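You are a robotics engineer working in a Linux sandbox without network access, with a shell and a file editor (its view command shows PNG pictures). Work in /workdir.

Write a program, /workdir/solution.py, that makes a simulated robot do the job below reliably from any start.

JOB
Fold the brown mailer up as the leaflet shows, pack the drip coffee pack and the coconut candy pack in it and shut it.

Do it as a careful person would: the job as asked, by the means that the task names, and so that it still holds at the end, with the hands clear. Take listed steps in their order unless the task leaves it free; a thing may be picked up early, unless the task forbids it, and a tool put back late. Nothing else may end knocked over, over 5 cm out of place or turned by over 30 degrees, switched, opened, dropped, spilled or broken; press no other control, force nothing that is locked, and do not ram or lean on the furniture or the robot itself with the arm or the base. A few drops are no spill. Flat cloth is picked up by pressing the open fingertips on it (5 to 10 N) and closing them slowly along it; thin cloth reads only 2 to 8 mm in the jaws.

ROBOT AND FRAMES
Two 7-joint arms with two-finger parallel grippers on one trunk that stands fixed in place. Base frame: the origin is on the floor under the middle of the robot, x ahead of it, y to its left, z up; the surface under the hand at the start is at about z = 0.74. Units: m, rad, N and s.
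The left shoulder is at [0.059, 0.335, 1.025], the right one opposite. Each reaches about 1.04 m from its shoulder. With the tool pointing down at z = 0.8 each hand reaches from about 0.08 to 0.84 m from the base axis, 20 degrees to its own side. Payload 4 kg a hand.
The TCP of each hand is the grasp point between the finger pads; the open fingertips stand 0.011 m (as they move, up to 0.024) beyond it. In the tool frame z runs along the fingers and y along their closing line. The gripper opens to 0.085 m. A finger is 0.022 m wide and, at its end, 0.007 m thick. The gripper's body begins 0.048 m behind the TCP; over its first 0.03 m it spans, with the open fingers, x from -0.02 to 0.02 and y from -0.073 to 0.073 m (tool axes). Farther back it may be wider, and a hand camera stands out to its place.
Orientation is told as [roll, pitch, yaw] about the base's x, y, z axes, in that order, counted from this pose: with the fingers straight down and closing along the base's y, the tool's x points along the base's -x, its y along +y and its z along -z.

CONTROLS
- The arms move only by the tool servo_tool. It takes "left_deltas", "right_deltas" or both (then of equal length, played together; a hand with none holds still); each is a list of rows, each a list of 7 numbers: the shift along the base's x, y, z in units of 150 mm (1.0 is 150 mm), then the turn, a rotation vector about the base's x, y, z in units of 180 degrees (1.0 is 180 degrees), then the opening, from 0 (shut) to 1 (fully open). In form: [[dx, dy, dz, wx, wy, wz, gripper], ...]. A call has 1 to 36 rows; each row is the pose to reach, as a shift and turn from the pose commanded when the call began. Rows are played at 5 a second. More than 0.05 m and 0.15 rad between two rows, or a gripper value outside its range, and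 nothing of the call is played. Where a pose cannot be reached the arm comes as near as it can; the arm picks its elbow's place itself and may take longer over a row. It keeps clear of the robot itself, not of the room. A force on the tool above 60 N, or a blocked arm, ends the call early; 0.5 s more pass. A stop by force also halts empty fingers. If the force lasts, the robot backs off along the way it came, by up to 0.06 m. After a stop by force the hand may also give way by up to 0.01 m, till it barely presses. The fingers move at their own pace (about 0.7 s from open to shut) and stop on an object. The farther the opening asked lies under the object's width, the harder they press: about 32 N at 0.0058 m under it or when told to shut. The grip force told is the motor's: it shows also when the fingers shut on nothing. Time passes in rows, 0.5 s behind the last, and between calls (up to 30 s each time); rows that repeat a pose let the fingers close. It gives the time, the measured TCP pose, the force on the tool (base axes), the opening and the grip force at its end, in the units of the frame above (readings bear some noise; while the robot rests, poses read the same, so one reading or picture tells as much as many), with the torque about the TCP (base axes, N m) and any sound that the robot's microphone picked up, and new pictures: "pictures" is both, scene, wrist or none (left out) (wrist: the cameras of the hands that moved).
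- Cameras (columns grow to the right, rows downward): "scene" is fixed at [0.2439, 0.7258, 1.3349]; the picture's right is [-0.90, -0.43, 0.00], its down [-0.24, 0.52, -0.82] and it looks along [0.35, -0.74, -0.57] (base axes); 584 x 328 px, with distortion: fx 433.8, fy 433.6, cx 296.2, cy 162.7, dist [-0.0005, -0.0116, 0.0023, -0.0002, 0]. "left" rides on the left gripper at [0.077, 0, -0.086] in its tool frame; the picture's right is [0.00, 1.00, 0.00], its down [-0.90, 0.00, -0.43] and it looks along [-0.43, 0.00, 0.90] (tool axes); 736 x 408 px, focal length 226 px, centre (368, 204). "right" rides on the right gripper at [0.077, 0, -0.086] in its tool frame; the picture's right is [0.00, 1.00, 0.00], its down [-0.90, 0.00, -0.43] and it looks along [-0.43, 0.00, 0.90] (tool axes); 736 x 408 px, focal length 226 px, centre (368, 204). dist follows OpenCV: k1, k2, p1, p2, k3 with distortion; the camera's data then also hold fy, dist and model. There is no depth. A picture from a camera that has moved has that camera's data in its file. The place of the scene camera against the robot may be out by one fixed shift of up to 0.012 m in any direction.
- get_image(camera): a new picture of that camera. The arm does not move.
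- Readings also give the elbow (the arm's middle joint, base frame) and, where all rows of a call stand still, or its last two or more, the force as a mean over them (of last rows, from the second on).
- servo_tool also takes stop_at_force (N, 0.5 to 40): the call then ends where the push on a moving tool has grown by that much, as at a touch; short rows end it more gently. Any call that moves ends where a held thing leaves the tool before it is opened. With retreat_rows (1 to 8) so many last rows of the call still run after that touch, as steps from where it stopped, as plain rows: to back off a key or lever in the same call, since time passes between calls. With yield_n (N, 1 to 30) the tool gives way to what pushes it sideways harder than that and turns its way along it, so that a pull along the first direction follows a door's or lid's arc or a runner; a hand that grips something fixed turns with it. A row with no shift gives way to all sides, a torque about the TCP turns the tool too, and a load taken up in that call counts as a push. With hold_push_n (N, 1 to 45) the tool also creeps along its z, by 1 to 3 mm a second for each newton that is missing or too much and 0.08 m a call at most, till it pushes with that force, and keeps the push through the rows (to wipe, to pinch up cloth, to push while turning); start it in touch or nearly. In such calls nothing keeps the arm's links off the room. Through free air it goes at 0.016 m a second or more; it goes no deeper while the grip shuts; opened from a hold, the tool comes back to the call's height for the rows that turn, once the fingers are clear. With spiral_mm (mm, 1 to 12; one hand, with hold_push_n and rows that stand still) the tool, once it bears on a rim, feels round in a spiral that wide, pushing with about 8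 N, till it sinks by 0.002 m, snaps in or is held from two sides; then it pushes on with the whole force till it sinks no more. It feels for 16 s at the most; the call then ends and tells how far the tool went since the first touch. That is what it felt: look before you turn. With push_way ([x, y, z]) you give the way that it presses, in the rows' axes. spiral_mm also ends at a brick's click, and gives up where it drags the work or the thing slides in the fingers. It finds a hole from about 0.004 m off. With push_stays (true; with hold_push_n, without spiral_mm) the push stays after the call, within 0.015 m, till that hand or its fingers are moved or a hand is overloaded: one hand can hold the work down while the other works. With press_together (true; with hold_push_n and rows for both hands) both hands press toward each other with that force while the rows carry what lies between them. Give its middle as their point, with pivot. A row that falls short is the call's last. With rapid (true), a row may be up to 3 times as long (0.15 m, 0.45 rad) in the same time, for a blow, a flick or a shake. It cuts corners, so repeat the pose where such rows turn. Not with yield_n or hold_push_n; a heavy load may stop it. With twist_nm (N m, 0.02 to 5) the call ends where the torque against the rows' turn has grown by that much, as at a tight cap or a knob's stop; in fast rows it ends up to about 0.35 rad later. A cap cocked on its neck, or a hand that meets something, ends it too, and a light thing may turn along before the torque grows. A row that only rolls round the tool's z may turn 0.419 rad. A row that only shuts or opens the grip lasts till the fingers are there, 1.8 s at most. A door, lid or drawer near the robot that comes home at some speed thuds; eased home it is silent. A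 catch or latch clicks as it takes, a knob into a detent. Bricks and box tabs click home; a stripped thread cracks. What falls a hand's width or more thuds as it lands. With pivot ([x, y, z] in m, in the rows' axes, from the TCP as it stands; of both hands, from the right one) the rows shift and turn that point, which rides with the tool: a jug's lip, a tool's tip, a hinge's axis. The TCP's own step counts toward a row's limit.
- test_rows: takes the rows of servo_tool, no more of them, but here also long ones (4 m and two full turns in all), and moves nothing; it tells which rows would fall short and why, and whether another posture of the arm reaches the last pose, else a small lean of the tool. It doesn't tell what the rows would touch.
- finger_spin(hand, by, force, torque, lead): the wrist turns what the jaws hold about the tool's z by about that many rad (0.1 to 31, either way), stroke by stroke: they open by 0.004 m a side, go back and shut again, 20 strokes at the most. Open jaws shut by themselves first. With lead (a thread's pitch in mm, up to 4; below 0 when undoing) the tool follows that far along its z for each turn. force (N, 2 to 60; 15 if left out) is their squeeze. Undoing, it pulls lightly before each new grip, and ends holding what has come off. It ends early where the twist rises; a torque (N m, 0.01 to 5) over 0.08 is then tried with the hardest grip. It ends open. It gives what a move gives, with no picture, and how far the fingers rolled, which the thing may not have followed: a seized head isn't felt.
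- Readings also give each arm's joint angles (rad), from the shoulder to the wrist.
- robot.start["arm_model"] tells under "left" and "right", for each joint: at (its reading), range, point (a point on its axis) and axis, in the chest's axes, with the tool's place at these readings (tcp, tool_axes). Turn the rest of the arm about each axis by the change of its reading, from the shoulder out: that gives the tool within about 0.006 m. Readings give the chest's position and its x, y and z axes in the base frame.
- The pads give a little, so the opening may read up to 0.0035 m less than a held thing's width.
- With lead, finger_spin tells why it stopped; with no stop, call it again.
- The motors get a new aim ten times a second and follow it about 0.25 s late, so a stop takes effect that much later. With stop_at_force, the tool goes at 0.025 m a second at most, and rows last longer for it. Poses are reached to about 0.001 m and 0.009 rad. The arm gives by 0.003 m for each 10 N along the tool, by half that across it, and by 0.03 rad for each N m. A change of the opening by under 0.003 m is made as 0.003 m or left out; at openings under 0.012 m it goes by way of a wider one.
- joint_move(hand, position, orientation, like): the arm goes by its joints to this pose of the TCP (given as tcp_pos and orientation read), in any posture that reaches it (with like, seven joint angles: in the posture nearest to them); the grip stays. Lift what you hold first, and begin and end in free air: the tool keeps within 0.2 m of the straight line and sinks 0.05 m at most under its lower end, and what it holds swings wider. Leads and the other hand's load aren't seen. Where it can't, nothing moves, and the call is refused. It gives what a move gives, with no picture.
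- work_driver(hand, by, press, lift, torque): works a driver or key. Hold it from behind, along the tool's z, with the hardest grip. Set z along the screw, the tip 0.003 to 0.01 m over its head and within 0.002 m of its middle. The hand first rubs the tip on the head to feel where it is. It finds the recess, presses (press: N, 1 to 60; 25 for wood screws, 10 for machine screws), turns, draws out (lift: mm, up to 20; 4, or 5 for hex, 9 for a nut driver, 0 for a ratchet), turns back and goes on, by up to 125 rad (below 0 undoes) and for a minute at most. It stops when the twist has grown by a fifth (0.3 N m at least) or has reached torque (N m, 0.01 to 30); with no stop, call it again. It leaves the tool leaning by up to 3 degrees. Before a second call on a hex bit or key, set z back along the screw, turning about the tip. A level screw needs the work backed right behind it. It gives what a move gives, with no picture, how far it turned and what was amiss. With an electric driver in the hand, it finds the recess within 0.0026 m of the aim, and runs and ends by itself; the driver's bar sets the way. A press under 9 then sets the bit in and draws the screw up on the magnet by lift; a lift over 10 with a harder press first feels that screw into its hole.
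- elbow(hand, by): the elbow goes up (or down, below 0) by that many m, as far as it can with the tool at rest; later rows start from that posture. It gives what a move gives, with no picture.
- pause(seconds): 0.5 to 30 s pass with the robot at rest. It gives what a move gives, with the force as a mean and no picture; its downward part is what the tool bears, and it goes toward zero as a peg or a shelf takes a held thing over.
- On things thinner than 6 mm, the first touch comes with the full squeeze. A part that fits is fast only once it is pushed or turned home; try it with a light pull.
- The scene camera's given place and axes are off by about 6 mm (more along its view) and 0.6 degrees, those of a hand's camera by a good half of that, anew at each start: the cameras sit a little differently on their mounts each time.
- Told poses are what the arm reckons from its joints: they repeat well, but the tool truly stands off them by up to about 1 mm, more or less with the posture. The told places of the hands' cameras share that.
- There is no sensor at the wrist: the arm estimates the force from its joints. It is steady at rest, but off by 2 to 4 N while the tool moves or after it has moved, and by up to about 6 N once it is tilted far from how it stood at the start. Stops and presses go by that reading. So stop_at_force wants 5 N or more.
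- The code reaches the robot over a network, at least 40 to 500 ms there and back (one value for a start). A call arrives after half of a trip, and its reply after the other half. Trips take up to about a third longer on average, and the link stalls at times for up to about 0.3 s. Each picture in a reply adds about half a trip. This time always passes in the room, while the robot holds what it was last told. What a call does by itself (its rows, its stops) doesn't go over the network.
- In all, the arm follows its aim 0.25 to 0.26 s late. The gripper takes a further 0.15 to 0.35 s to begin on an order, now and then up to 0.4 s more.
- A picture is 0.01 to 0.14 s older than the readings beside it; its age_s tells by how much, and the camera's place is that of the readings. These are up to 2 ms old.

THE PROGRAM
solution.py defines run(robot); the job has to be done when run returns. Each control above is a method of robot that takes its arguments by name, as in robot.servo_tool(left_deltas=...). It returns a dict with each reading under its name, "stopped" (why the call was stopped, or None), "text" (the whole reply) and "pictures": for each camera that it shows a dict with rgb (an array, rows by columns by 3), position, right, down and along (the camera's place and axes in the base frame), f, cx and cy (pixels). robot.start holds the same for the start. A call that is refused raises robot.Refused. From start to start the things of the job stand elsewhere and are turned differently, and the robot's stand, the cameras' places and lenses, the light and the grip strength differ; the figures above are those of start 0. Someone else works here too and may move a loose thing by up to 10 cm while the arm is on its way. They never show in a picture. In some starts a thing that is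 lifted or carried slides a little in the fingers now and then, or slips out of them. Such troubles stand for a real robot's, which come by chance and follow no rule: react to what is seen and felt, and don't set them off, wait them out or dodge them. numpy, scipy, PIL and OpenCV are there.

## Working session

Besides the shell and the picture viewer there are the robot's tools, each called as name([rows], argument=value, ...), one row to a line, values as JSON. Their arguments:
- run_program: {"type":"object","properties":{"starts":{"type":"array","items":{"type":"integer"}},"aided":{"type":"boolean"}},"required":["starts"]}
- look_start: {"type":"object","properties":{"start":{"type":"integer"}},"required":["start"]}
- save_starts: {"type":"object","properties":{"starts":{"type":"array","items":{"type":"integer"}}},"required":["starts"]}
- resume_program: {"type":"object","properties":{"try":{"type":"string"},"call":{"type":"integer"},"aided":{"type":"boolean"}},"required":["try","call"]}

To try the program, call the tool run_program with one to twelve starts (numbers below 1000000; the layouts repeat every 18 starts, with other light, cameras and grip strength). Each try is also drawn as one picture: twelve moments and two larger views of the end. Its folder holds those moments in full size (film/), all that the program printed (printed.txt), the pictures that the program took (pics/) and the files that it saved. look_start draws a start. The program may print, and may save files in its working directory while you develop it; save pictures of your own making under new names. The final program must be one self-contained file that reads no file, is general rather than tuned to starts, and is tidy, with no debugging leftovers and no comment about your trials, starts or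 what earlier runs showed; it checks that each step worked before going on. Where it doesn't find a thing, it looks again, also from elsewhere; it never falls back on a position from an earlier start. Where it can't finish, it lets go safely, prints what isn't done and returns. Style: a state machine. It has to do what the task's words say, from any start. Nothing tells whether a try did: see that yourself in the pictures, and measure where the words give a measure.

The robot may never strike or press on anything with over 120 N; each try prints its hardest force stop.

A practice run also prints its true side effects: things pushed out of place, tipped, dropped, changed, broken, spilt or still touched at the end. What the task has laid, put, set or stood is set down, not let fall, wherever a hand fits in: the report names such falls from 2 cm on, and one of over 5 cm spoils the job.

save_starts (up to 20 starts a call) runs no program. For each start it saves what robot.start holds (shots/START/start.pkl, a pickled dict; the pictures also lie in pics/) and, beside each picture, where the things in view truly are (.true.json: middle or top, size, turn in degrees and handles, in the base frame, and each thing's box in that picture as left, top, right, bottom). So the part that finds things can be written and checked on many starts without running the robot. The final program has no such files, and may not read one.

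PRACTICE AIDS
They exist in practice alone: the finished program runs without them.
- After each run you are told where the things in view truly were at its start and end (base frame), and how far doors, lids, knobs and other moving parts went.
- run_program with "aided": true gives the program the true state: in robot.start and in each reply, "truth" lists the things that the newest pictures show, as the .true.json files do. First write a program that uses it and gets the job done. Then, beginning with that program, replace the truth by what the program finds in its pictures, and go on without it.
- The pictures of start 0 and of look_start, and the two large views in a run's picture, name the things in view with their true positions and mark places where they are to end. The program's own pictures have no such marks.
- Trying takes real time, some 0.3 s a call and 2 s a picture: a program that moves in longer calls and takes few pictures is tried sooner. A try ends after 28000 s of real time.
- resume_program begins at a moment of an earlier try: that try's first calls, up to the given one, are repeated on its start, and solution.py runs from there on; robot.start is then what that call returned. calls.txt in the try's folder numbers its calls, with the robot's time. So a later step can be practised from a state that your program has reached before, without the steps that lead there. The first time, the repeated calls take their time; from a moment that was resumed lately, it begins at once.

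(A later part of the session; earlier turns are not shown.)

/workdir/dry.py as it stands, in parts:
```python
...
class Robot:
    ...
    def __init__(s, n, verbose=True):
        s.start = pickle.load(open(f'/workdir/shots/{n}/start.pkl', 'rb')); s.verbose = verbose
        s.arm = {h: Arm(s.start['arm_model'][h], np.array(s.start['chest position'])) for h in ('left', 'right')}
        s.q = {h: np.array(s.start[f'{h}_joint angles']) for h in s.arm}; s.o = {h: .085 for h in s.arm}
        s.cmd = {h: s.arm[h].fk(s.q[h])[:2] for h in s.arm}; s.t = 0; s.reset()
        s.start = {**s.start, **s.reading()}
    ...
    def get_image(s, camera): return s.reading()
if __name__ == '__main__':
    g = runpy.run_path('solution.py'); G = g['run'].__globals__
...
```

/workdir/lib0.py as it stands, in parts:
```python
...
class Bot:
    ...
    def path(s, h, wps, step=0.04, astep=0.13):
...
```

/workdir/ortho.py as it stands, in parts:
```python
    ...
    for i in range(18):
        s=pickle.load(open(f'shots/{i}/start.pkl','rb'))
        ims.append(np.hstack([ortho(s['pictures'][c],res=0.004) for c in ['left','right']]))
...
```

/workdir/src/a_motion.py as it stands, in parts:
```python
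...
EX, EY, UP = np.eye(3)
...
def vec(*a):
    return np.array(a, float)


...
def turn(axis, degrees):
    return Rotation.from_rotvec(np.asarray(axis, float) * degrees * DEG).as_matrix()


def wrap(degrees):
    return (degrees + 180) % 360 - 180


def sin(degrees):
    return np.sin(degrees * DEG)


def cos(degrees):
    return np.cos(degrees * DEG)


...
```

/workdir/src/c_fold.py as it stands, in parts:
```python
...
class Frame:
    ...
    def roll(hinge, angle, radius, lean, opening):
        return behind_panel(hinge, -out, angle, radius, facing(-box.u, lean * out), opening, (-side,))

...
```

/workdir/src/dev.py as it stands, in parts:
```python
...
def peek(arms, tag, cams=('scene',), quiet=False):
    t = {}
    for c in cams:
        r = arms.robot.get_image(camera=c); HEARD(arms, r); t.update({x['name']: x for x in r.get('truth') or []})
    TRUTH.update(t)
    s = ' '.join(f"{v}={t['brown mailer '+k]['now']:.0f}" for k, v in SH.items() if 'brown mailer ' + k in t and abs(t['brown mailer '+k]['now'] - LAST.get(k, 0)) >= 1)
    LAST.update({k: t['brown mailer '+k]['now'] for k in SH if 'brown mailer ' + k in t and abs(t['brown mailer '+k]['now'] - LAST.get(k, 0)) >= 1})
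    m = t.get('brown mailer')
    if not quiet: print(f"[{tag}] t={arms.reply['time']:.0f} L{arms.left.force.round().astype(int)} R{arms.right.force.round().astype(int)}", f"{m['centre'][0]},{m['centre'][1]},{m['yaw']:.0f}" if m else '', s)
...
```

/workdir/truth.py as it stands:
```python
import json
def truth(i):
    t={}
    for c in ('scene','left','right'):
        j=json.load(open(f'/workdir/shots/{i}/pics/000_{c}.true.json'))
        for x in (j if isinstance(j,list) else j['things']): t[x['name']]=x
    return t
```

View /workdir/v/m.png

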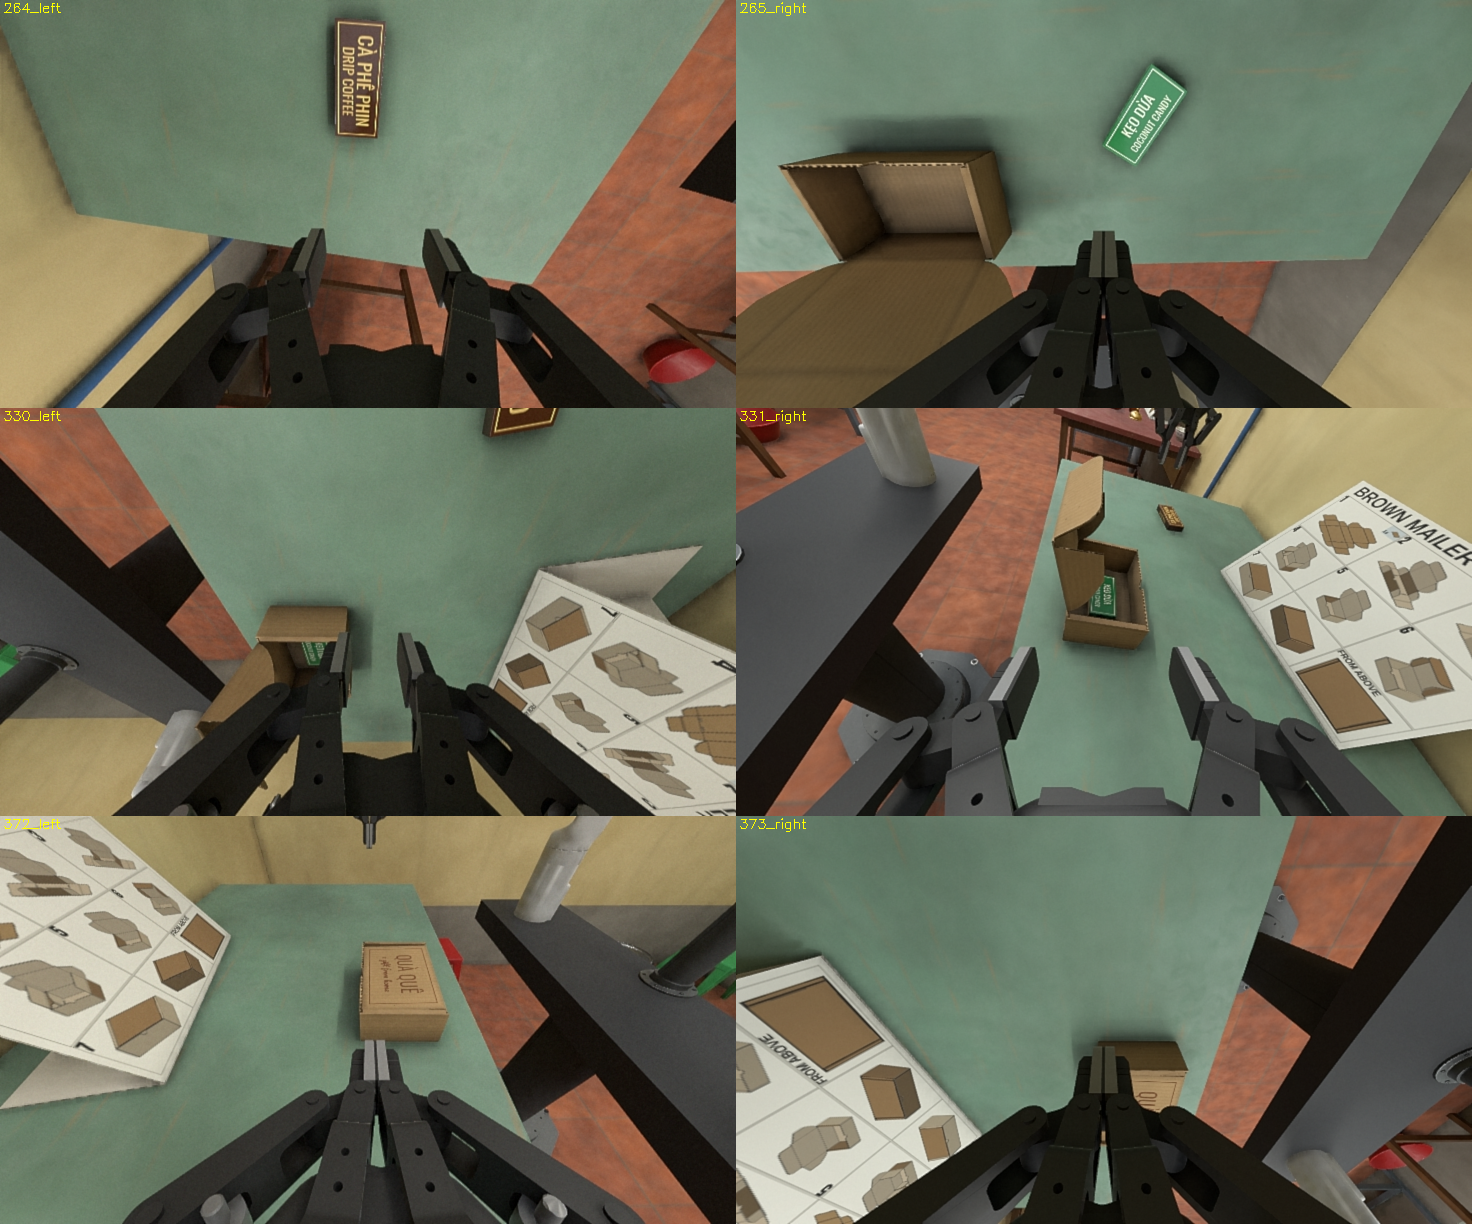

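```bash
cd /workdir && cat > /tmp/c.py <<'E'
import cv2,numpy as np
im=cv2.imread('v/m.png')[...,::-1].astype(float)
def feat(x): 
    L=np.log(x+4); return np.stack([L[...,0]-L[...,1],L[...,2]-L[...,1],L[...,1]],-1)
pts={(1,0):dict(lidshade=(860,310),lid2=(800,370),inwall=(845,210),floorin=(920,200),outside=(995,200),backin=(920,245),tshade=(900,135),floor=(1200,290),grey=(1340,280),wall=(1420,350),grip=(1040,340),candy=(1160,85),scuff=(1240,232)),
(0,0):dict(coffee=(360,125),coffee2=(350,30),floor=(640,200),wall=(60,300),grip=(290,320),pad=(318,255)),
(1,1):dict(wing=(1078,500),wing2=(1085,585),side=(1100,633),trunk=(850,560),arm=(900,450),floor=(1000,560),grip=(980,770),white=(1300,570),leafbox=(1370,700),wall=(1300,480)),
(0,1):dict(side=(300,620),lid=(235,690),floor=(100,530),white=(600,650),back=(640,570)),
(0,2):dict(top=(420,960),side=(400,1025),white=(40,940),trunk=(640,1020),red=(452,955)),
(1,2):dict(side=(1150,1055),floor=(1300,1080),white=(800,1150),dark=(1350,1020))}
for (c,r),d in pts.items():
    t=im[r*408:(r+1)*408,c*736:(c+1)*736]; F=feat(cv2.GaussianBlur(t,(0,0),1.2))
    m=(t[...,1]>1.04*t[...,0])&(t[...,1]>t[...,2])&(t[...,1]>70); ref=np.median(F[m],0); print('table',np.round(ref,2))
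    print('   ',{k:np.round(F[y-r*408,x-c*736]-ref,2).tolist() for k,(x,y) in d.items()})
E
python3 /tmp/c.py
```

```text
table [-0.19 -0.15  4.92]
    {'lidshade': [0.41, -0.29, -0.56], 'lid2': [0.38, -0.24, -0.55], 'inwall': [0.49, -0.41, -1.09], 'floorin': [0.37, -0.13, -0.43], 'outside': [0.41, -0.42, -0.87], 'backin': [0.46, -0.32, -0.94], 'tshade': [0.01, 0.01, -0.56], 'floor': [0.65, -0.12, -0.4], 'grey': [0.24, 0.05, -0.27], 'wall': [0.29, -0.16, 0.18], 'grip': [0.19, 0.12, -0.81], 'candy': [-0.39, -0.19, 0.09], 'scuff': [0.12, -0.05, -0.05]}
table [-0.17 -0.18  4.95]
    {'coffee': [0.34, -0.3, -0.04], 'coffee2': [0.4, 0.11, -0.59], 'floor': [0.53, -0.05, -0.33], 'wall': [0.27, -0.16, 0.18], 'grip': [0.17, -0.06, -1.42], 'pad': [0.21, 0.06, -0.91]}
table [-0.19 -0.15  4.93]
    {'wing': [0.36, -0.17, 0.13], 'wing2': [0.43, -0.34, -0.61], 'side': [0.4, -0.32, -0.7], 'trunk': [0.17, 0.15, -0.47], 'arm': [0.22, 0.06, -0.24], 'floor': [0.61, -0.07, -0.27], 'grip': [0.18, 0.13, -0.45], 'white': [0.19, 0.08, 0.4], 'leafbox': [0.36, -0.13, -0.26], 'wall': [0.27, -0.18, 0.18]}
table [-0.18 -0.18  4.89]
    {'side': [0.38, -0.21, -0.34], 'lid': [0.4, -0.23, -0.3], 'floor': [0.64, -0.1, -0.36], 'white': [0.23, 0.04, 0.05], 'back': [0.22, 0.06, 0.09]}
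table [-0.18 -0.19  4.88]
    {'top': [0.37, -0.17, 0.09], 'side': [0.38, -0.2, -0.23], 'white': [0.19, 0.09, 0.51], 'trunk': [0.19, 0.18, -0.69], 'red': [1.38, 0.04, -1.05]}
table [-0.19 -0.16  4.91]
    {'side': [0.4, -0.4, -0.82], 'floor': [0.38, -0.05, -1.84], 'white': [0.25, 0.0, 0.08], 'dark': [0.38, -0.08, -1.84]}
```

```bash
cd /workdir && cat > src/b_model.py <<'E'


TABLE = 0.74          # height of the table's top
CARD = 0.003          # thickness of the card
SIDES = {1: "left", -1: "right"}


class Frame:
    """A place on the table. For the mailer: the middle of its floor, u toward the lid, v to the left of u."""

    def __init__(self, x, y, heading):
        self.origin, self.heading = vec(x, y, TABLE), heading
        self.u, self.v = vec(cos(heading), sin(heading), 0), vec(-sin(heading), cos(heading), 0)

    def at(self, u, v, w=0.0):
        return self.origin + u * self.u + v * self.v + w * UP

    def place(self, points):
        return self.origin + points @ np.array([self.u, self.v, UP])


def dotted(corners, pitch):
    """Points all round a polygon."""
    corners = np.array(corners, float)
    runs = []
    for start, end in zip(corners, np.roll(corners, -1, axis=0)):
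        count = int(np.ceil(np.linalg.norm(end - start) / pitch))
        runs.append(start + np.outer(np.arange(count) / count, end - start))
    return np.vstack(runs)


def mailer_panels():
    """The cut of the blank. For each panel: its parent, the way out over its hinge, how far out that is, its corners."""
    across = lambda half: half + [(u, -v) for u, v in half[::-1]]
    along = lambda half: half + [(-u, v) for u, v in half[::-1]]
    panels = {
        "floor": (None, EX, 0, across([(-0.0615, 0.098), (0.0615, 0.098)])),
        "front wall": ("floor", -EX, 0.0615, across([(-0.0615, 0.095), (-0.1245, 0.095), (-0.1245, 0.011), (-0.115, 0.005)])),
        "back wall": ("floor", EX, 0.0615, across([(0.0615, 0.095), (0.1245, 0.095)])),
        "lid": ("back wall", EX, 0.1245, across([(0.1245, 0.087), (0.244, 0.087)])),
        "tuck": ("lid", EX, 0.244, across([(0.244, 0.084), (0.285, 0.084), (0.2956, 0.0796), (0.3, 0.069)]))}
    ear = [(0.066, 0.095), (0.066, 0.15), (0.069, 0.153), (0.107, 0.153), (0.12, 0.13), (0.1225, 0.095)]
    wing = [(0.128, 0.087), (0.131, 0.102), (0.14, 0.116), (0.155, 0.129), (0.178, 0.142), (0.219, 0.142), (0.238, 0.087)]
    inner = [(0.0585, 0.168), (0.056, 0.2305), (0.044, 0.2305), (0.042, 0.233), (0.021, 0.233), (0.019, 0.2305)]
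    for side, name in SIDES.items():
        for part, parent, hinge, corners in (
                ("outer wall", "floor", 0.098, along([(0.063, 0.098), (0.063, 0.161)])),
                ("wall top", f"{name} outer wall", 0.161, along([(0.0585, 0.161), (0.0585, 0.168)])),
                ("inner wall", f"{name} wall top", 0.168, along(inner)),
                ("front ear", "front wall", 0.095, [(-u, v) for u, v in ear]),
                ("back ear", "back wall", 0.095, ear),
                ("wing", "lid", 0.087, wing)):
            panels[f"{name} {part}"] = (parent, side * EY, hinge, [(u, side * v) for u, v in corners])
    return panels


class Thing:
    """Something on the table, made of flat faces. Its state holds its place and the angles of its hinges."""

    def __init__(self, name, colour, faces):
        self.name, self.colour = name, colour
        self.state = {"x": 0.0, "y": 0.0, "heading": 0.0}
        ends = np.cumsum([len(face) for face in faces.values()])
        self.dots = np.vstack(list(faces.values()))
        self.faces = {key: np.arange(end - len(face), end) for (key, face), end in zip(faces.items(), ends)}
        self.next = np.concatenate([np.roll(face, -1) for face in self.faces.values()])
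        self.last = np.concatenate([np.roll(face, 1) for face in self.faces.values()])

    @property
    def frame(self):
        return Frame(self.state["x"], self.state["y"], self.state["heading"])

    def move_to(self, frame):
        self.state.update(x=frame.origin[0], y=frame.origin[1], heading=frame.heading)

    def outline(self):
        """The dots round all faces, and for each the step from the middle of the sheet to its surface."""
        return self.frame.place(self.dots), np.zeros_like(self.dots)


class Pack(Thing):
    """One of the two packs; its u runs along its length."""

    grain = 0.007

    def __init__(self, name, colour, length, width, height):
        ring = vec((1, 1), (-1, 1), (-1, -1), (1, -1)) * (length / 2, width / 2)
        faces = {"top": dotted([(*corner, height) for corner in ring], 0.004)}
        for index, (one, other) in enumerate(zip(ring, np.roll(ring, 1, axis=0))):
            faces[index] = dotted([(*one, 0), (*other, 0), (*other, height), (*one, height)], 0.004)
        super().__init__(name, colour, faces)
        self.length, self.width, self.height = length, width, height


class Mailer(Thing):
    """The mailer at any stage of folding. A hinge's angle is 0 where it lies flat."""

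    grain = 0.012
    height = CARD

    def __init__(self):
        self.panels = mailer_panels()
        faces = {name: dotted([(u, v, CARD / 2) for u, v in panel[3]], 0.006) for name, panel in self.panels.items()}
        super().__init__("brown mailer", "card", faces)
        self.state.update(dict.fromkeys(self.panels, 0.0))

    def outline(self):
        frame = self.frame
        placed = {None: (np.column_stack([frame.u, frame.v, UP]), frame.origin)}
        dots, skin = np.empty_like(self.dots), np.empty_like(self.dots)
        for name, (parent, way, distance, _) in self.panels.items():
            hinge = way * distance + UP * CARD / 2
            base, origin = placed[parent]
            axes = base @ turn((way[1], -way[0], 0), self.state[name])
            placed[name] = axes, origin + (base - axes) @ hinge
            dots[self.faces[name]] = self.dots[self.faces[name]] @ axes.T + placed[name][1]
            skin[self.faces[name]] = axes[:, 2] * CARD / 2
        return dots, skin
E
cat > src/b_vision.py <<'E'


PLACE = {"x": 0.02, "y": 0.02, "heading": 6}      # how far a fit may expect to shift a thing
MOUNT = vec(0.003, 0.003, 0.003, 0.3, 0.3, 0.3)   # how far a hand's camera may sit off its told place and axes
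GRID = np.stack(np.meshgrid(np.arange(0.2, 1.1, 0.006), np.arange(-0.66, 0.66, 0.006), [TABLE], indexing="ij"), -1)[:, :, 0]


def ramp(values, low, high):
    return np.clip((values - low) / (high - low), 0, 1)


class View:
    """One picture: its camera, and its pixels sorted by how their colour differs from the table's."""

    def __init__(self, picture, mount):
        self.picture, self.mount = picture, mount
        rgb = cv2.GaussianBlur(np.asarray(picture["rgb"], np.float32), (0, 0), 0.9)
        red, green, blue = np.log(rgb + 4).transpose(2, 0, 1)
        greenish = (green > red + 0.04) & (green > blue) & (green > 4.2)
        if greenish.sum() < 1500:
            greenish = green > 0
        red, blue, light = (band - np.median(band[greenish]) for band in (red - green, blue - green, green))
        lit = ramp(light, -1.7, -1.3)
        table = ramp(np.abs(red), 0.26, 0.08) * ramp(blue, -0.3, -0.2) * ramp(blue, 0.16, 0.1) * ramp(light, -1.1, -0.8)
        reddish = ramp(red + blue, 0.3, 0.42) * ramp(red, 0.3, 0.38)
        card = ramp(red, 0.2, 0.3) * ramp(red - blue, 0.3, 0.42) * (1 - reddish) * lit
        filled = lambda mask: cv2.morphologyEx(mask, cv2.MORPH_CLOSE, np.ones((9, 9), np.uint8))
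        self.masks = {"table": table, "card": card, "brown": filled(reddish), "green": filled(ramp(red, -0.12, -0.22)),
                      "floor": reddish * lit}

    def camera(self):
        """The camera's place and its axes as rows, set right by what is known of its mount."""
        axes = np.array([self.picture[key] for key in ("right", "down", "along")], float)
        return self.picture["position"] + self.mount[:3] @ axes, turn(self.mount[3:], 1) @ axes

    def project(self, points):
        position, axes = self.camera()
        local = (points - position) @ axes.T
        plane = local[..., :2] / np.maximum(local[..., 2:], 0.01)
        return self.picture["f"] * plane + (self.picture["cx"] - 0.5, self.picture["cy"] - 0.5)

    @staticmethod
    def read(mask, pixels):
        """The mask's values at these pixels; nothing outside the picture."""
        grid = np.clip(pixels, -9, 9999).astype(np.float32).reshape(len(pixels), -1, 2)
        return cv2.remap(mask, grid, None, cv2.INTER_LINEAR).reshape(pixels.shape[:-1])

    def contrast(self, thing):
        """Masks of the thing's colour and of what may lie behind it."""
        behind = self.masks["table"] + self.masks["floor"] * (thing.colour == "card")
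        return self.masks[thing.colour], np.minimum(behind, 1)

    def silhouette(self, thing):
        """The dots on the thing's silhouette: their numbers, their side of the sheet, their places and the way out in the picture."""
        dots, skin = thing.outline()
        pixels = self.project(dots)
        cover = np.zeros_like(self.masks["table"])
        for face in thing.faces.values():
            cv2.fillPoly(cover, [np.round(np.clip(pixels[face], -3000, 3000) * 8).astype(np.int32)], 1.0, shift=3)
        run = pixels[thing.next] - pixels[thing.last]
        out = run[:, ::-1] * (1, -1) / np.maximum(np.linalg.norm(run, axis=1, keepdims=True), 1e-6)
        near = self.read(cover, pixels[:, None] + out[:, None] * vec(-5, -2.5, 2.5, 5)[:, None])
        step = near @ (1, 1, -1, -1)
        size = np.array(cover.shape[::-1])
        chosen = np.flatnonzero((np.abs(step) > 3.4) & np.all((pixels > 8) & (pixels < size - 8), axis=1))
        out = out[chosen] * np.sign(step[chosen, None])
        side = np.sign(np.sum((self.project(dots[chosen] + skin[chosen]) - pixels[chosen]) * out, axis=1))[:, None]
        return chosen, side, dots[chosen] + side * skin[chosen], out

    def votes(self, thing, margin, shifts=np.zeros((1, 3)), every=1):
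        """For each shift of the thing: how many dots of its silhouette lie within margin of an edge, and how many plainly don't."""
        _, _, dots, out = self.silhouette(thing)
        if not len(dots):
            return np.zeros((2, len(shifts)))
        dots, out = dots[::every], out[::every] @ self.camera()[1][:2] * margin
        own, behind = self.contrast(thing)
        inner, outer = (self.project(dots + way * out + shifts[:, None]) for way in (-1, 1))
        agree = self.read(own, inner) * self.read(behind, outer)
        differ = np.maximum(self.read(behind, inner), self.read(own, outer))
        return np.array([agree.sum(1), differ.sum(1)])

    def edges(self, thing, reach):
        """The silhouette's dots that have an edge within reach (pixels), and where along their way out it lies."""
        chosen, side, dots, out = self.silhouette(thing)
        if not len(dots):
            return chosen, side, out, np.zeros(0)
        pixels = self.project(dots)
        line = pixels[:, None] + out[:, None] * np.arange(-reach - 4, reach + 5)[:, None]
        own, behind = (np.lib.stride_tricks.sliding_window_view(self.read(mask, line), 9, axis=1) for mask in self.contrast(thing))
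        clean = own[..., :2].mean(2) * behind[..., 6:].mean(2)
        offset = 3.5 - behind[..., 1:8].sum(2)
        best = np.argmax(clean - 0.3 * np.abs(offset) - 0.01 * np.abs(np.arange(-reach, reach + 1)), axis=1)
        pick = np.arange(len(dots)), best
        good = (clean[pick] > 0.6) & (np.abs(offset[pick]) < 1)
        return chosen[good], side[good], out[good], (np.sum(pixels * out, axis=1) + best - reach + offset[pick])[good]


def search(thing, views, headings, radius=np.inf):
    """Put the thing at the place within radius, and the heading, that suits the pictures best."""
    stride = round(thing.grain / 0.006)
    spots = GRID[::stride, ::stride]
    coloured = sum(view.read(view.masks[thing.colour], view.project(spots + UP * thing.height)) for view in views) > 0.7
    spots = spots[coloured & (np.linalg.norm(spots - thing.frame.origin, axis=2) < radius)]
    if not len(spots):
        return
    if radius == np.inf:
        thing.move_to(Frame(*np.median(spots, axis=0)[:2], 0))
    origin, scores = thing.frame.origin, []
    for heading in headings:
        thing.state["heading"] = heading
        scores.append(vec(1, -1) @ sum(view.votes(thing, thing.grain, spots - origin, every=4) for view in views))
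    turned, spot = np.unravel_index(np.argmax(scores), np.shape(scores))
    thing.move_to(Frame(*spots[spot, :2], headings[turned]))


def scan(thing, views, hinge, angles):
    """Set a hinge to the angle that suits the pictures best."""
    def score(angle):
        thing.state[hinge] = angle
        return vec(1, -1) @ sum(view.votes(thing, 0.007) for view in views)[:, 0]
    thing.state[hinge] = max(angles, key=score)


def fit(thing, views, leeway, mounts=()):
    """Lay the thing's silhouette on the edges in the pictures, changing what leeway names and the cameras' mounts."""
    start = vec(*(thing.state[key] for key in leeway))
    scale = np.concatenate([list(leeway.values()), *[MOUNT] * len(mounts)])

    def take(change):
        values = change * scale
        thing.state.update(zip(leeway, start + values[:len(start)]))
        for mount, value in zip(mounts, values[len(start):].reshape(-1, 6)):
            mount[:] = value

    def misses(change):
        take(change)
        dots, skin = thing.outline()
        return np.concatenate([np.sum(view.project(dots[chosen] + side * skin[chosen]) * out, axis=1) - edge
                               for view, (chosen, side, out, edge) in zip(views, marks)])

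    change = np.zeros(len(scale))
    for reach in (12, 8, 5, 3, 3):
        take(change)
        marks = [view.edges(thing, reach) for view in views]
        miss = misses(change)
        slope = np.column_stack([misses(change + 0.01 * one) - miss for one in np.eye(len(scale))]) / 0.01
        step = np.zeros(len(scale))
        for _ in range(6):
            weight = 1 / (1 + ((miss + slope @ step) / (reach / 4)) ** 2)
            firmness = slope.T @ (weight[:, None] * slope) + np.eye(len(scale))
            step = -np.linalg.solve(firmness, slope.T @ (weight * miss) + change)
        change += step
    take(change)
    return dict(zip(leeway, np.sqrt(np.diag(np.linalg.inv(firmness))) * scale))


def agreement(thing, views):
    """How many dots of the thing's silhouette the pictures bear out, and how many they go against."""
    return sum(view.votes(thing, 0.007) for view in views)[:, 0]
E
cat > vt.py <<'E'
import pickle,time,numpy as np,cv2
from truth import truth
G={}
exec(''.join(open(f'/workdir/src/{n}.py').read() for n in ('a_motion','b_model','b_vision')),G); globals().update(G)
def draw(view,things):
    im=np.ascontiguousarray(view.picture['rgb'][...,::-1]).copy()
    for t in things:
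        ch,sd,d,o=view.silhouette(t); e=set(view.edges(t,3)[0])
        if len(d):
            for c,p in zip(ch,view.project(d)): cv2.circle(im,tuple(np.round(p*8).astype(int)),8,(0,255,255) if c in e else (0,0,255),-1,cv2.LINE_AA,3)
    return im
def classes(v):
    m=v.masks; im=np.zeros(m['table'].shape+(3,))
    for k,c in dict(table=(90,90,90),card=(0,200,255),brown=(0,0,200),green=(0,255,0)).items(): im+=m[k][...,None]*c
    return np.clip(im,0,255).astype(np.uint8)
if __name__=='__main__':
    ims=[]
    for i in range(18):
        s=pickle.load(open(f'shots/{i}/start.pkl','rb')); t=truth(i); t0=time.time()
        views=[View(s['pictures'][c],np.zeros(6)) for c in ('left','right')]
        m=Mailer(); search(m,views,range(0,360,6)); t1=time.time(); fit(m,views,PLACE); T=t['brown mailer']
        out=f"{i} {t1-t0:.1f}s {time.time()-t1:.1f}s d={np.round((m.frame.origin[:2]-T['centre'][:2])*1000,1)} {wrap(m.state['heading']-T['yaw']-90):.1f} {agreement(m,views).round()}"
        packs=[Pack('drip coffee pack','brown',.115,.052,.019),Pack('coconut candy pack','green',.1,.05,.018)]
        for p in packs:
            t1=time.time(); search(p,views,range(0,180,12)); fit(p,views,PLACE); T=t[p.name]
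            out+=f" | {time.time()-t1:.1f}s {np.round((p.frame.origin[:2]-T['centre'][:2])*1000,0)} {wrap(2*(p.state['heading']-T['yaw']))/2:.0f} {agreement(p,views).round()}"
        print(out)
        if i in (0,4,12): ims+= [np.hstack([draw(views[1],[m]+packs),classes(views[1])])]
    cv2.imwrite('v/m.png',np.vstack(ims))
E
python3 vt.py
```

```text
0 0.2s 0.0s d=[-111. -135.] 0.0 [0. 0.] | 0.0s [-444. -868.] 47 [0. 0.] | 0.0s [-277. -306.] 71 [0. 0.]
1 0.1s 0.0s d=[-136. -626.] -7.0 [0. 0.] | 0.0s [ -460. -1005.] 43 [0. 0.] | 0.0s [-33. -55.] -83 [0. 0.]
2 0.1s 0.0s d=[-240.  281.] 27.0 [0. 0.] | 0.0s [ -433. -1010.] -27 [0. 0.] | 0.0s [-314. -288.] -75 [0. 0.]
3 0.1s 0.0s d=[-138. -256.] 7.0 [0. 0.] | 0.0s [-447. -597.] 45 [0. 0.] | 0.0s [-51.  36.] 68 [0. 0.]
4 0.1s 0.0s d=[-185.  238.] -7.0 [0. 0.] | 0.0s [-546.  -56.] -1 [0. 0.] | 0.0s [-350.  431.] -28 [0. 0.]
5 0.1s 0.0s d=[-304.  -43.] 170.0 [0. 0.] | 0.0s [-589. -946.] 80 [0. 0.] | 0.0s [-270. -231.] -82 [0. 0.]
6 0.1s 0.0s d=[-161.   56.] -26.0 [0. 0.] | 0.0s [-337. -455.] -59 [0. 0.] | 0.0s [-55. -28.] -61 [0. 0.]
7 0.1s 0.0s d=[-146.  -98.] 22.0 [0. 0.] | 0.0s [-402. -836.] 4 [0. 0.] | 0.0s [-43. -34.] -66 [0. 0.]
8 0.1s 0.0s d=[-299. -549.] -37.0 [0. 0.] | 0.0s [-379. -653.] -72 [0. 0.] | 0.0s [-72.  34.] -26 [0. 0.]
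9 0.1s 0.0s d=[-164.  229.] 9.0 [0. 0.] | 0.0s [-496.   84.] -5 [0. 0.] | 0.0s [-56.   4.] -21 [0. 0.]
10 0.2s 0.0s d=[-118. -133.] 2.0 [0. 0.] | 0.0s [-399. -592.] -73 [0. 0.] | 0.0s [-38. -37.] -79 [0. 0.]
11 0.1s 0.0s d=[-227.  121.] -119.0 [0. 0.] | 0.0s [-322. -512.] 8 [0. 0.] | 0.0s [-39. -34.] -74 [0. 0.]
12 0.1s 0.0s d=[-365. -144.] 164.0 [0. 0.] | 0.0s [-595. -873.] 26 [0. 0.] | 0.0s [-419.  509.] -10 [0. 0.]
13 0.2s 0.0s d=[-249. -573.] -131.0 [0. 0.] | 0.0s [ -403. -1013.] 23 [0. 0.] | 0.0s [-44.  28.] 83 [0. 0.]
14 0.1s 0.0s d=[-238.  408.] -85.0 [0. 0.] | 0.0s [ -503. -1005.] 83 [0. 0.] | 0.0s [-241. -327.] 33 [0. 0.]
15 0.1s 0.0s d=[-125. -123.] 6.0 [0. 0.] | 0.0s [-491. -611.] -71 [0. 0.] | 0.0s [-347.  -93.] -64 [0. 0.]
16 0.1s 0.0s d=[-267.    9.] -160.0 [0. 0.] | 0.0s [-509.  -76.] 51 [0. 0.] | 0.0s [-54.  16.] 50 [0. 0.]
17 0.1s 0.0s d=[-151.  -89.] 24.0 [0. 0.] | 0.0s [-140. -896.] -10 [0. 0.] | 0.0s [-68.  20.] -14 [0. 0.]
```

View /workdir/v/m.png

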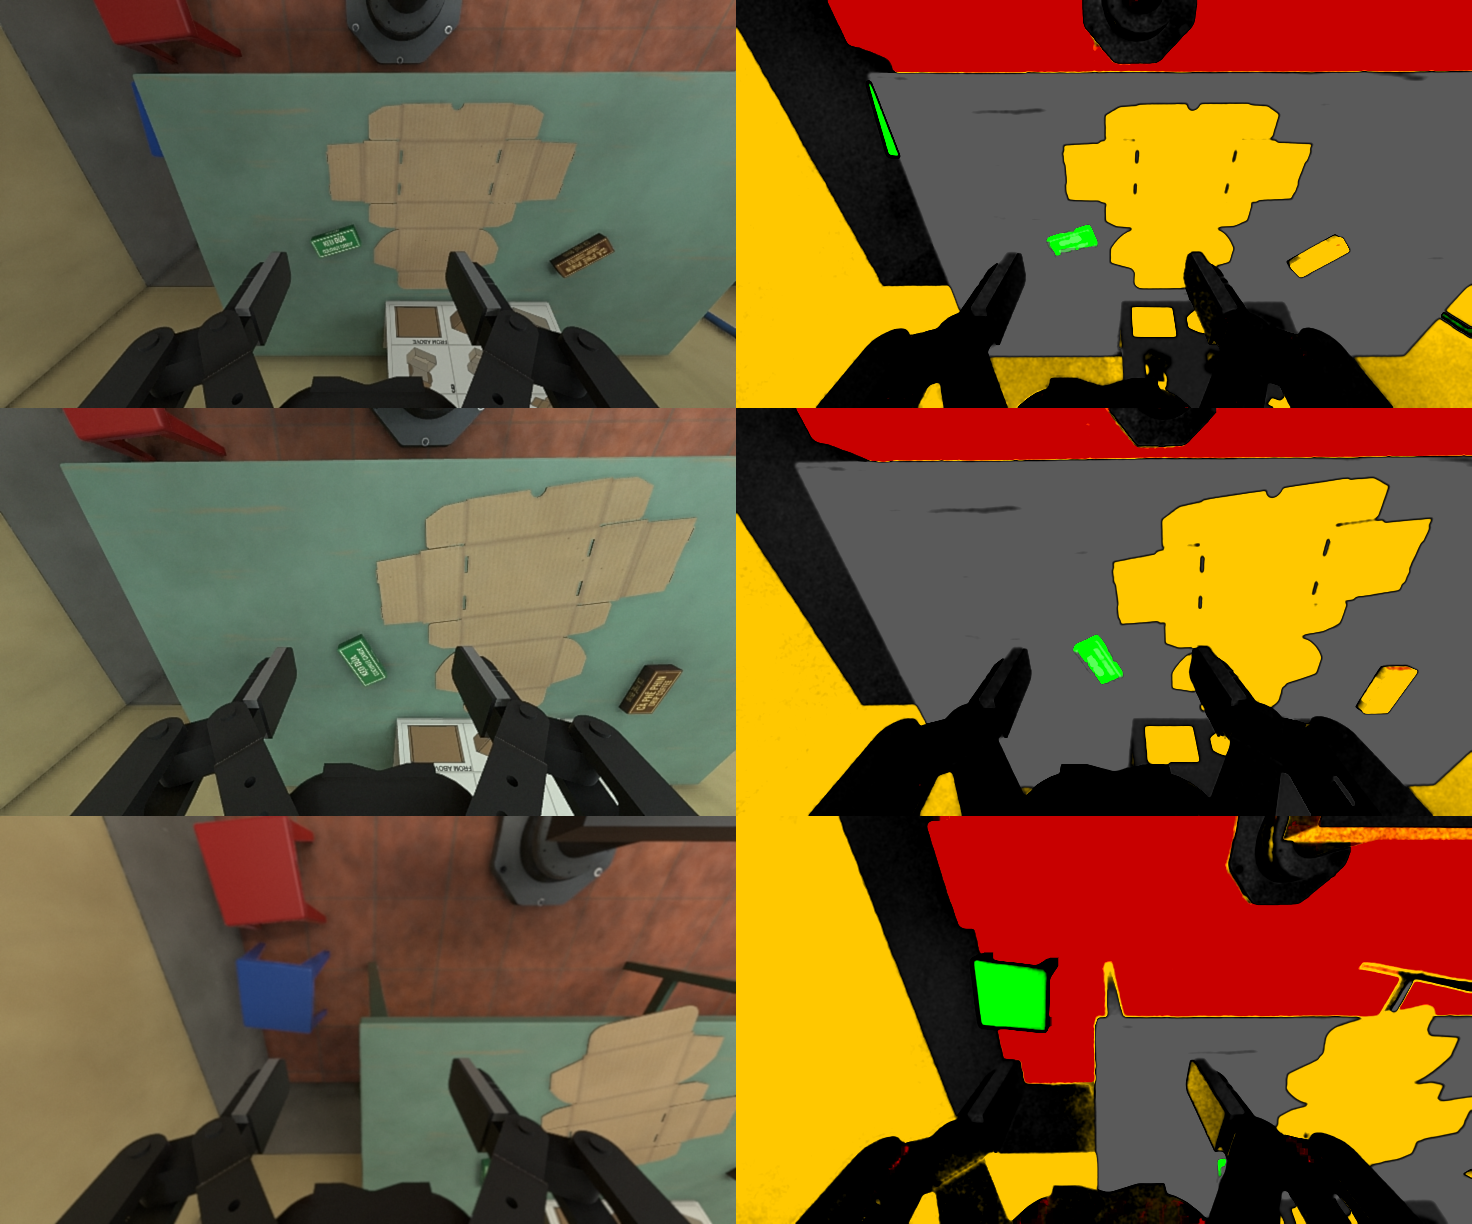

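```bash
cd /workdir && cat > /tmp/d.py <<'E'
import sys; sys.path.insert(0,'/workdir')
from vt import *
s=pickle.load(open('shots/0/start.pkl','rb')); v=View(s['pictures']['right'],np.zeros(6))
m=Mailer(); m.move_to(Frame(.491,.015,0)); d,k=m.outline(); p=v.project(d); print(p.min(0),p.max(0),v.masks['table'].dtype, v.masks['table'].flags['C_CONTIGUOUS'])
print(len(v.silhouette(m)[0]), cv2.__version__)
c=np.zeros((408,736),np.float32); cv2.fillPoly(c,[np.round(p[m.faces['floor']]*8).astype(np.int32)],1.0,shift=3); print(c.sum())
print(v.read(c,p[:5,None]+np.array([[0,3],[3,3]])))
E
python3 /tmp/d.py
```

```text
[324.94604466  98.79316444] [576.64022695 284.76441223] float32 True
0 4.12.0
6337.0
[[0.6875  0.     ]
 [0.53125 0.     ]
 [0.34375 0.     ]
 [0.15625 0.     ]
 [0.      0.     ]]
```

```bash
cd /workdir && cat >> /tmp/d.py <<'E'
cover=np.zeros_like(v.masks['table'])
for f in m.faces.values(): cv2.fillPoly(cover,[np.round(np.clip(p[f],-3000,3000)*8).astype(np.int32)],1.0,shift=3)
print(cover.sum())
run=p[m.next]-p[m.last]; out=run[:,::-1]*(1,-1)/np.linalg.norm(run,axis=1,keepdims=True)
q=p[:,None]+out[:,None]*vec(-5,-2.5,2.5,5)[:,None]; near=v.read(cover,q); print(near[110:125], q.flags['C_CONTIGUOUS'], q.astype(np.float32).flags['C_CONTIGUOUS'])
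print(np.abs(near@(1,1,-1,-1)).max())
E
python3 /tmp/d.py
```

```text
[324.94604466  98.79316444] [576.64022695 284.76441223] float32 True
0 4.12.0
6337.0
[[0.6875  0.     ]
 [0.53125 0.     ]
 [0.34375 0.     ]
 [0.15625 0.     ]
 [0.      0.     ]]
30538.0
[[1. 1. 1. 1.]
 [1. 1. 1. 1.]
 [1. 1. 1. 1.]
 [1. 1. 1. 1.]
 [1. 1. 1. 1.]
 [1. 1. 1. 1.]
 [1. 1. 1. 1.]
 [1. 1. 1. 1.]
 [1. 1. 1. 1.]
 [0. 0. 1. 1.]
 [0. 0. 1. 1.]
 [0. 0. 1. 1.]
 [0. 0. 1. 1.]
 [0. 0. 1. 1.]
 [0. 0. 1. 1.]] True True
2.0
```

```bash
cd /workdir && python3 - <<'E'
s=open('src/b_vision.py').read()
s=s.replace("np.abs(step) > 3.4","np.abs(step) > 1.7")
s=s.replace('''        self.masks = {"table": table, "card": card, "brown": filled(reddish), "green": filled(ramp(red, -0.12, -0.22)),
                      "floor": reddish * lit}''','''        self.masks = {"table": table, "floor": reddish * lit, "card": card,
                      "brown": ramp(red, 0.2, 0.3) * filled(ramp(light, -0.15, -0.4) * ramp(red, 0.2, 0.3)),
                      "green": filled(ramp(red, -0.08, -0.18) * ramp(blue, 0.15, 0.05))}''')
open('src/b_vision.py','w').write(s)
E
sed -i "s/card=(0,200,255),brown=(0,0,200)/card=(0,200,255),brown=(200,-200,0),floor=(0,0,150)/" vt.py; python3 vt.py
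```

```text
0 1.8s 0.0s d=[5.3 1.2] 0.1 [577.   4.] | 0.5s [7. 4.] 0 [325.   6.] | 0.1s [4. 2.] 2 [333.  66.]
1 1.3s 0.0s d=[ 3.  -4.6] -0.0 [400.  28.] | 0.5s [-355. -430.] -47 [149. 128.] | 0.1s [ 1. -6.] -1 [259.  65.]
2 1.5s 0.0s d=[2.8 1.9] -0.3 [432.  24.] | 0.7s [1. 1.] 1 [271.  58.] | 0.1s [-1. -3.] -2 [204.  78.]
3 1.8s 0.0s d=[-2.8  0.9] 0.3 [466.  44.] | 0.4s [-423. -537.] 44 [85. 84.] | 0.1s [-0.  2.] -0 [290.  72.]
4 1.4s 0.0s d=[-4.1  1.3] 0.8 [378.  30.] | 0.4s [-124.  156.] -25 [74. 40.] | 0.0s [-8.  5.] -3 [134.  37.]
5 1.6s 0.0s d=[-3.1 -3.9] 0.5 [501.  33.] | 1.7s [-5. -5.] -1 [317.   5.] | 0.1s [-3.  0.] 1 [196. 108.]
6 1.8s 0.0s d=[-2.4 -3.7] 0.0 [561.   3.] | 0.2s [-4. -3.] 1 [337.  11.] | 0.1s [-5. -2.] -0 [277.  81.]
7 1.9s 0.0s d=[ 2.1 -1.7] -0.3 [515.   4.] | 0.4s [6. 3.] 1 [288.  27.] | 0.1s [ 2. -2.] -1 [246. 101.]
8 1.8s 0.0s d=[-1.   5.4] 0.1 [262.  91.] | 1.1s [-5.  4.] -2 [108.  13.] | 0.1s [-10.  19.] 3 [144. 202.]
9 1.4s 0.0s d=[0.4 7.5] -0.3 [399.  26.] | 0.7s [ 9. 15.] 1 [195.  11.] | 0.0s [3. 5.] 0 [138.  26.]
10 1.9s 0.0s d=[ 6.2 -0.3] -1.2 [508.  34.] | 0.3s [13.  1.] -1 [260.   7.] | 0.1s [ 2. -2.] -1 [307.  35.]
11 1.5s 0.0s d=[ 2.  -2.3] -0.1 [536.  13.] | 0.5s [5. 3.] 1 [164.  10.] | 0.1s [-0.  2.] 1 [276.  60.]
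12 0.9s 0.0s d=[-4.1  1.4] 0.9 [234.  27.] | 0.4s [-418. -847.] -64 [87. 82.] | 0.0s [-60.  -7.] -4 [15. 21.]
13 1.3s 0.0s d=[0.5 4.7] 0.2 [431.  30.] | 0.7s [-0.  4.] 1 [133.   7.] | 0.1s [ 1. 13.] 3 [151.  48.]
14 1.6s 0.0s d=[-0.   5.5] -0.5 [531.   5.] | 0.5s [-1.  1.] -1 [193.  58.] | 0.1s [-2.  8.] 2 [232.  93.]
15 1.4s 0.0s d=[2.4 4.1] -0.6 [286.  45.] | 0.8s [-2. -4.] -0 [140.   2.] | 0.1s [3. 1.] -0 [231. 121.]
16 1.2s 0.0s d=[-2.3 -1.6] 0.1 [364.  10.] | 0.5s [-2. -2.] -0 [144.  48.] | 0.0s [-3.  0.] 2 [113.  46.]
17 1.6s 0.0s d=[1.8 5.1] 0.3 [560.   5.] | 0.3s [0. 1.] -2 [180.  23.] | 0.1s [-1.  8.] -2 [267.  55.]
```

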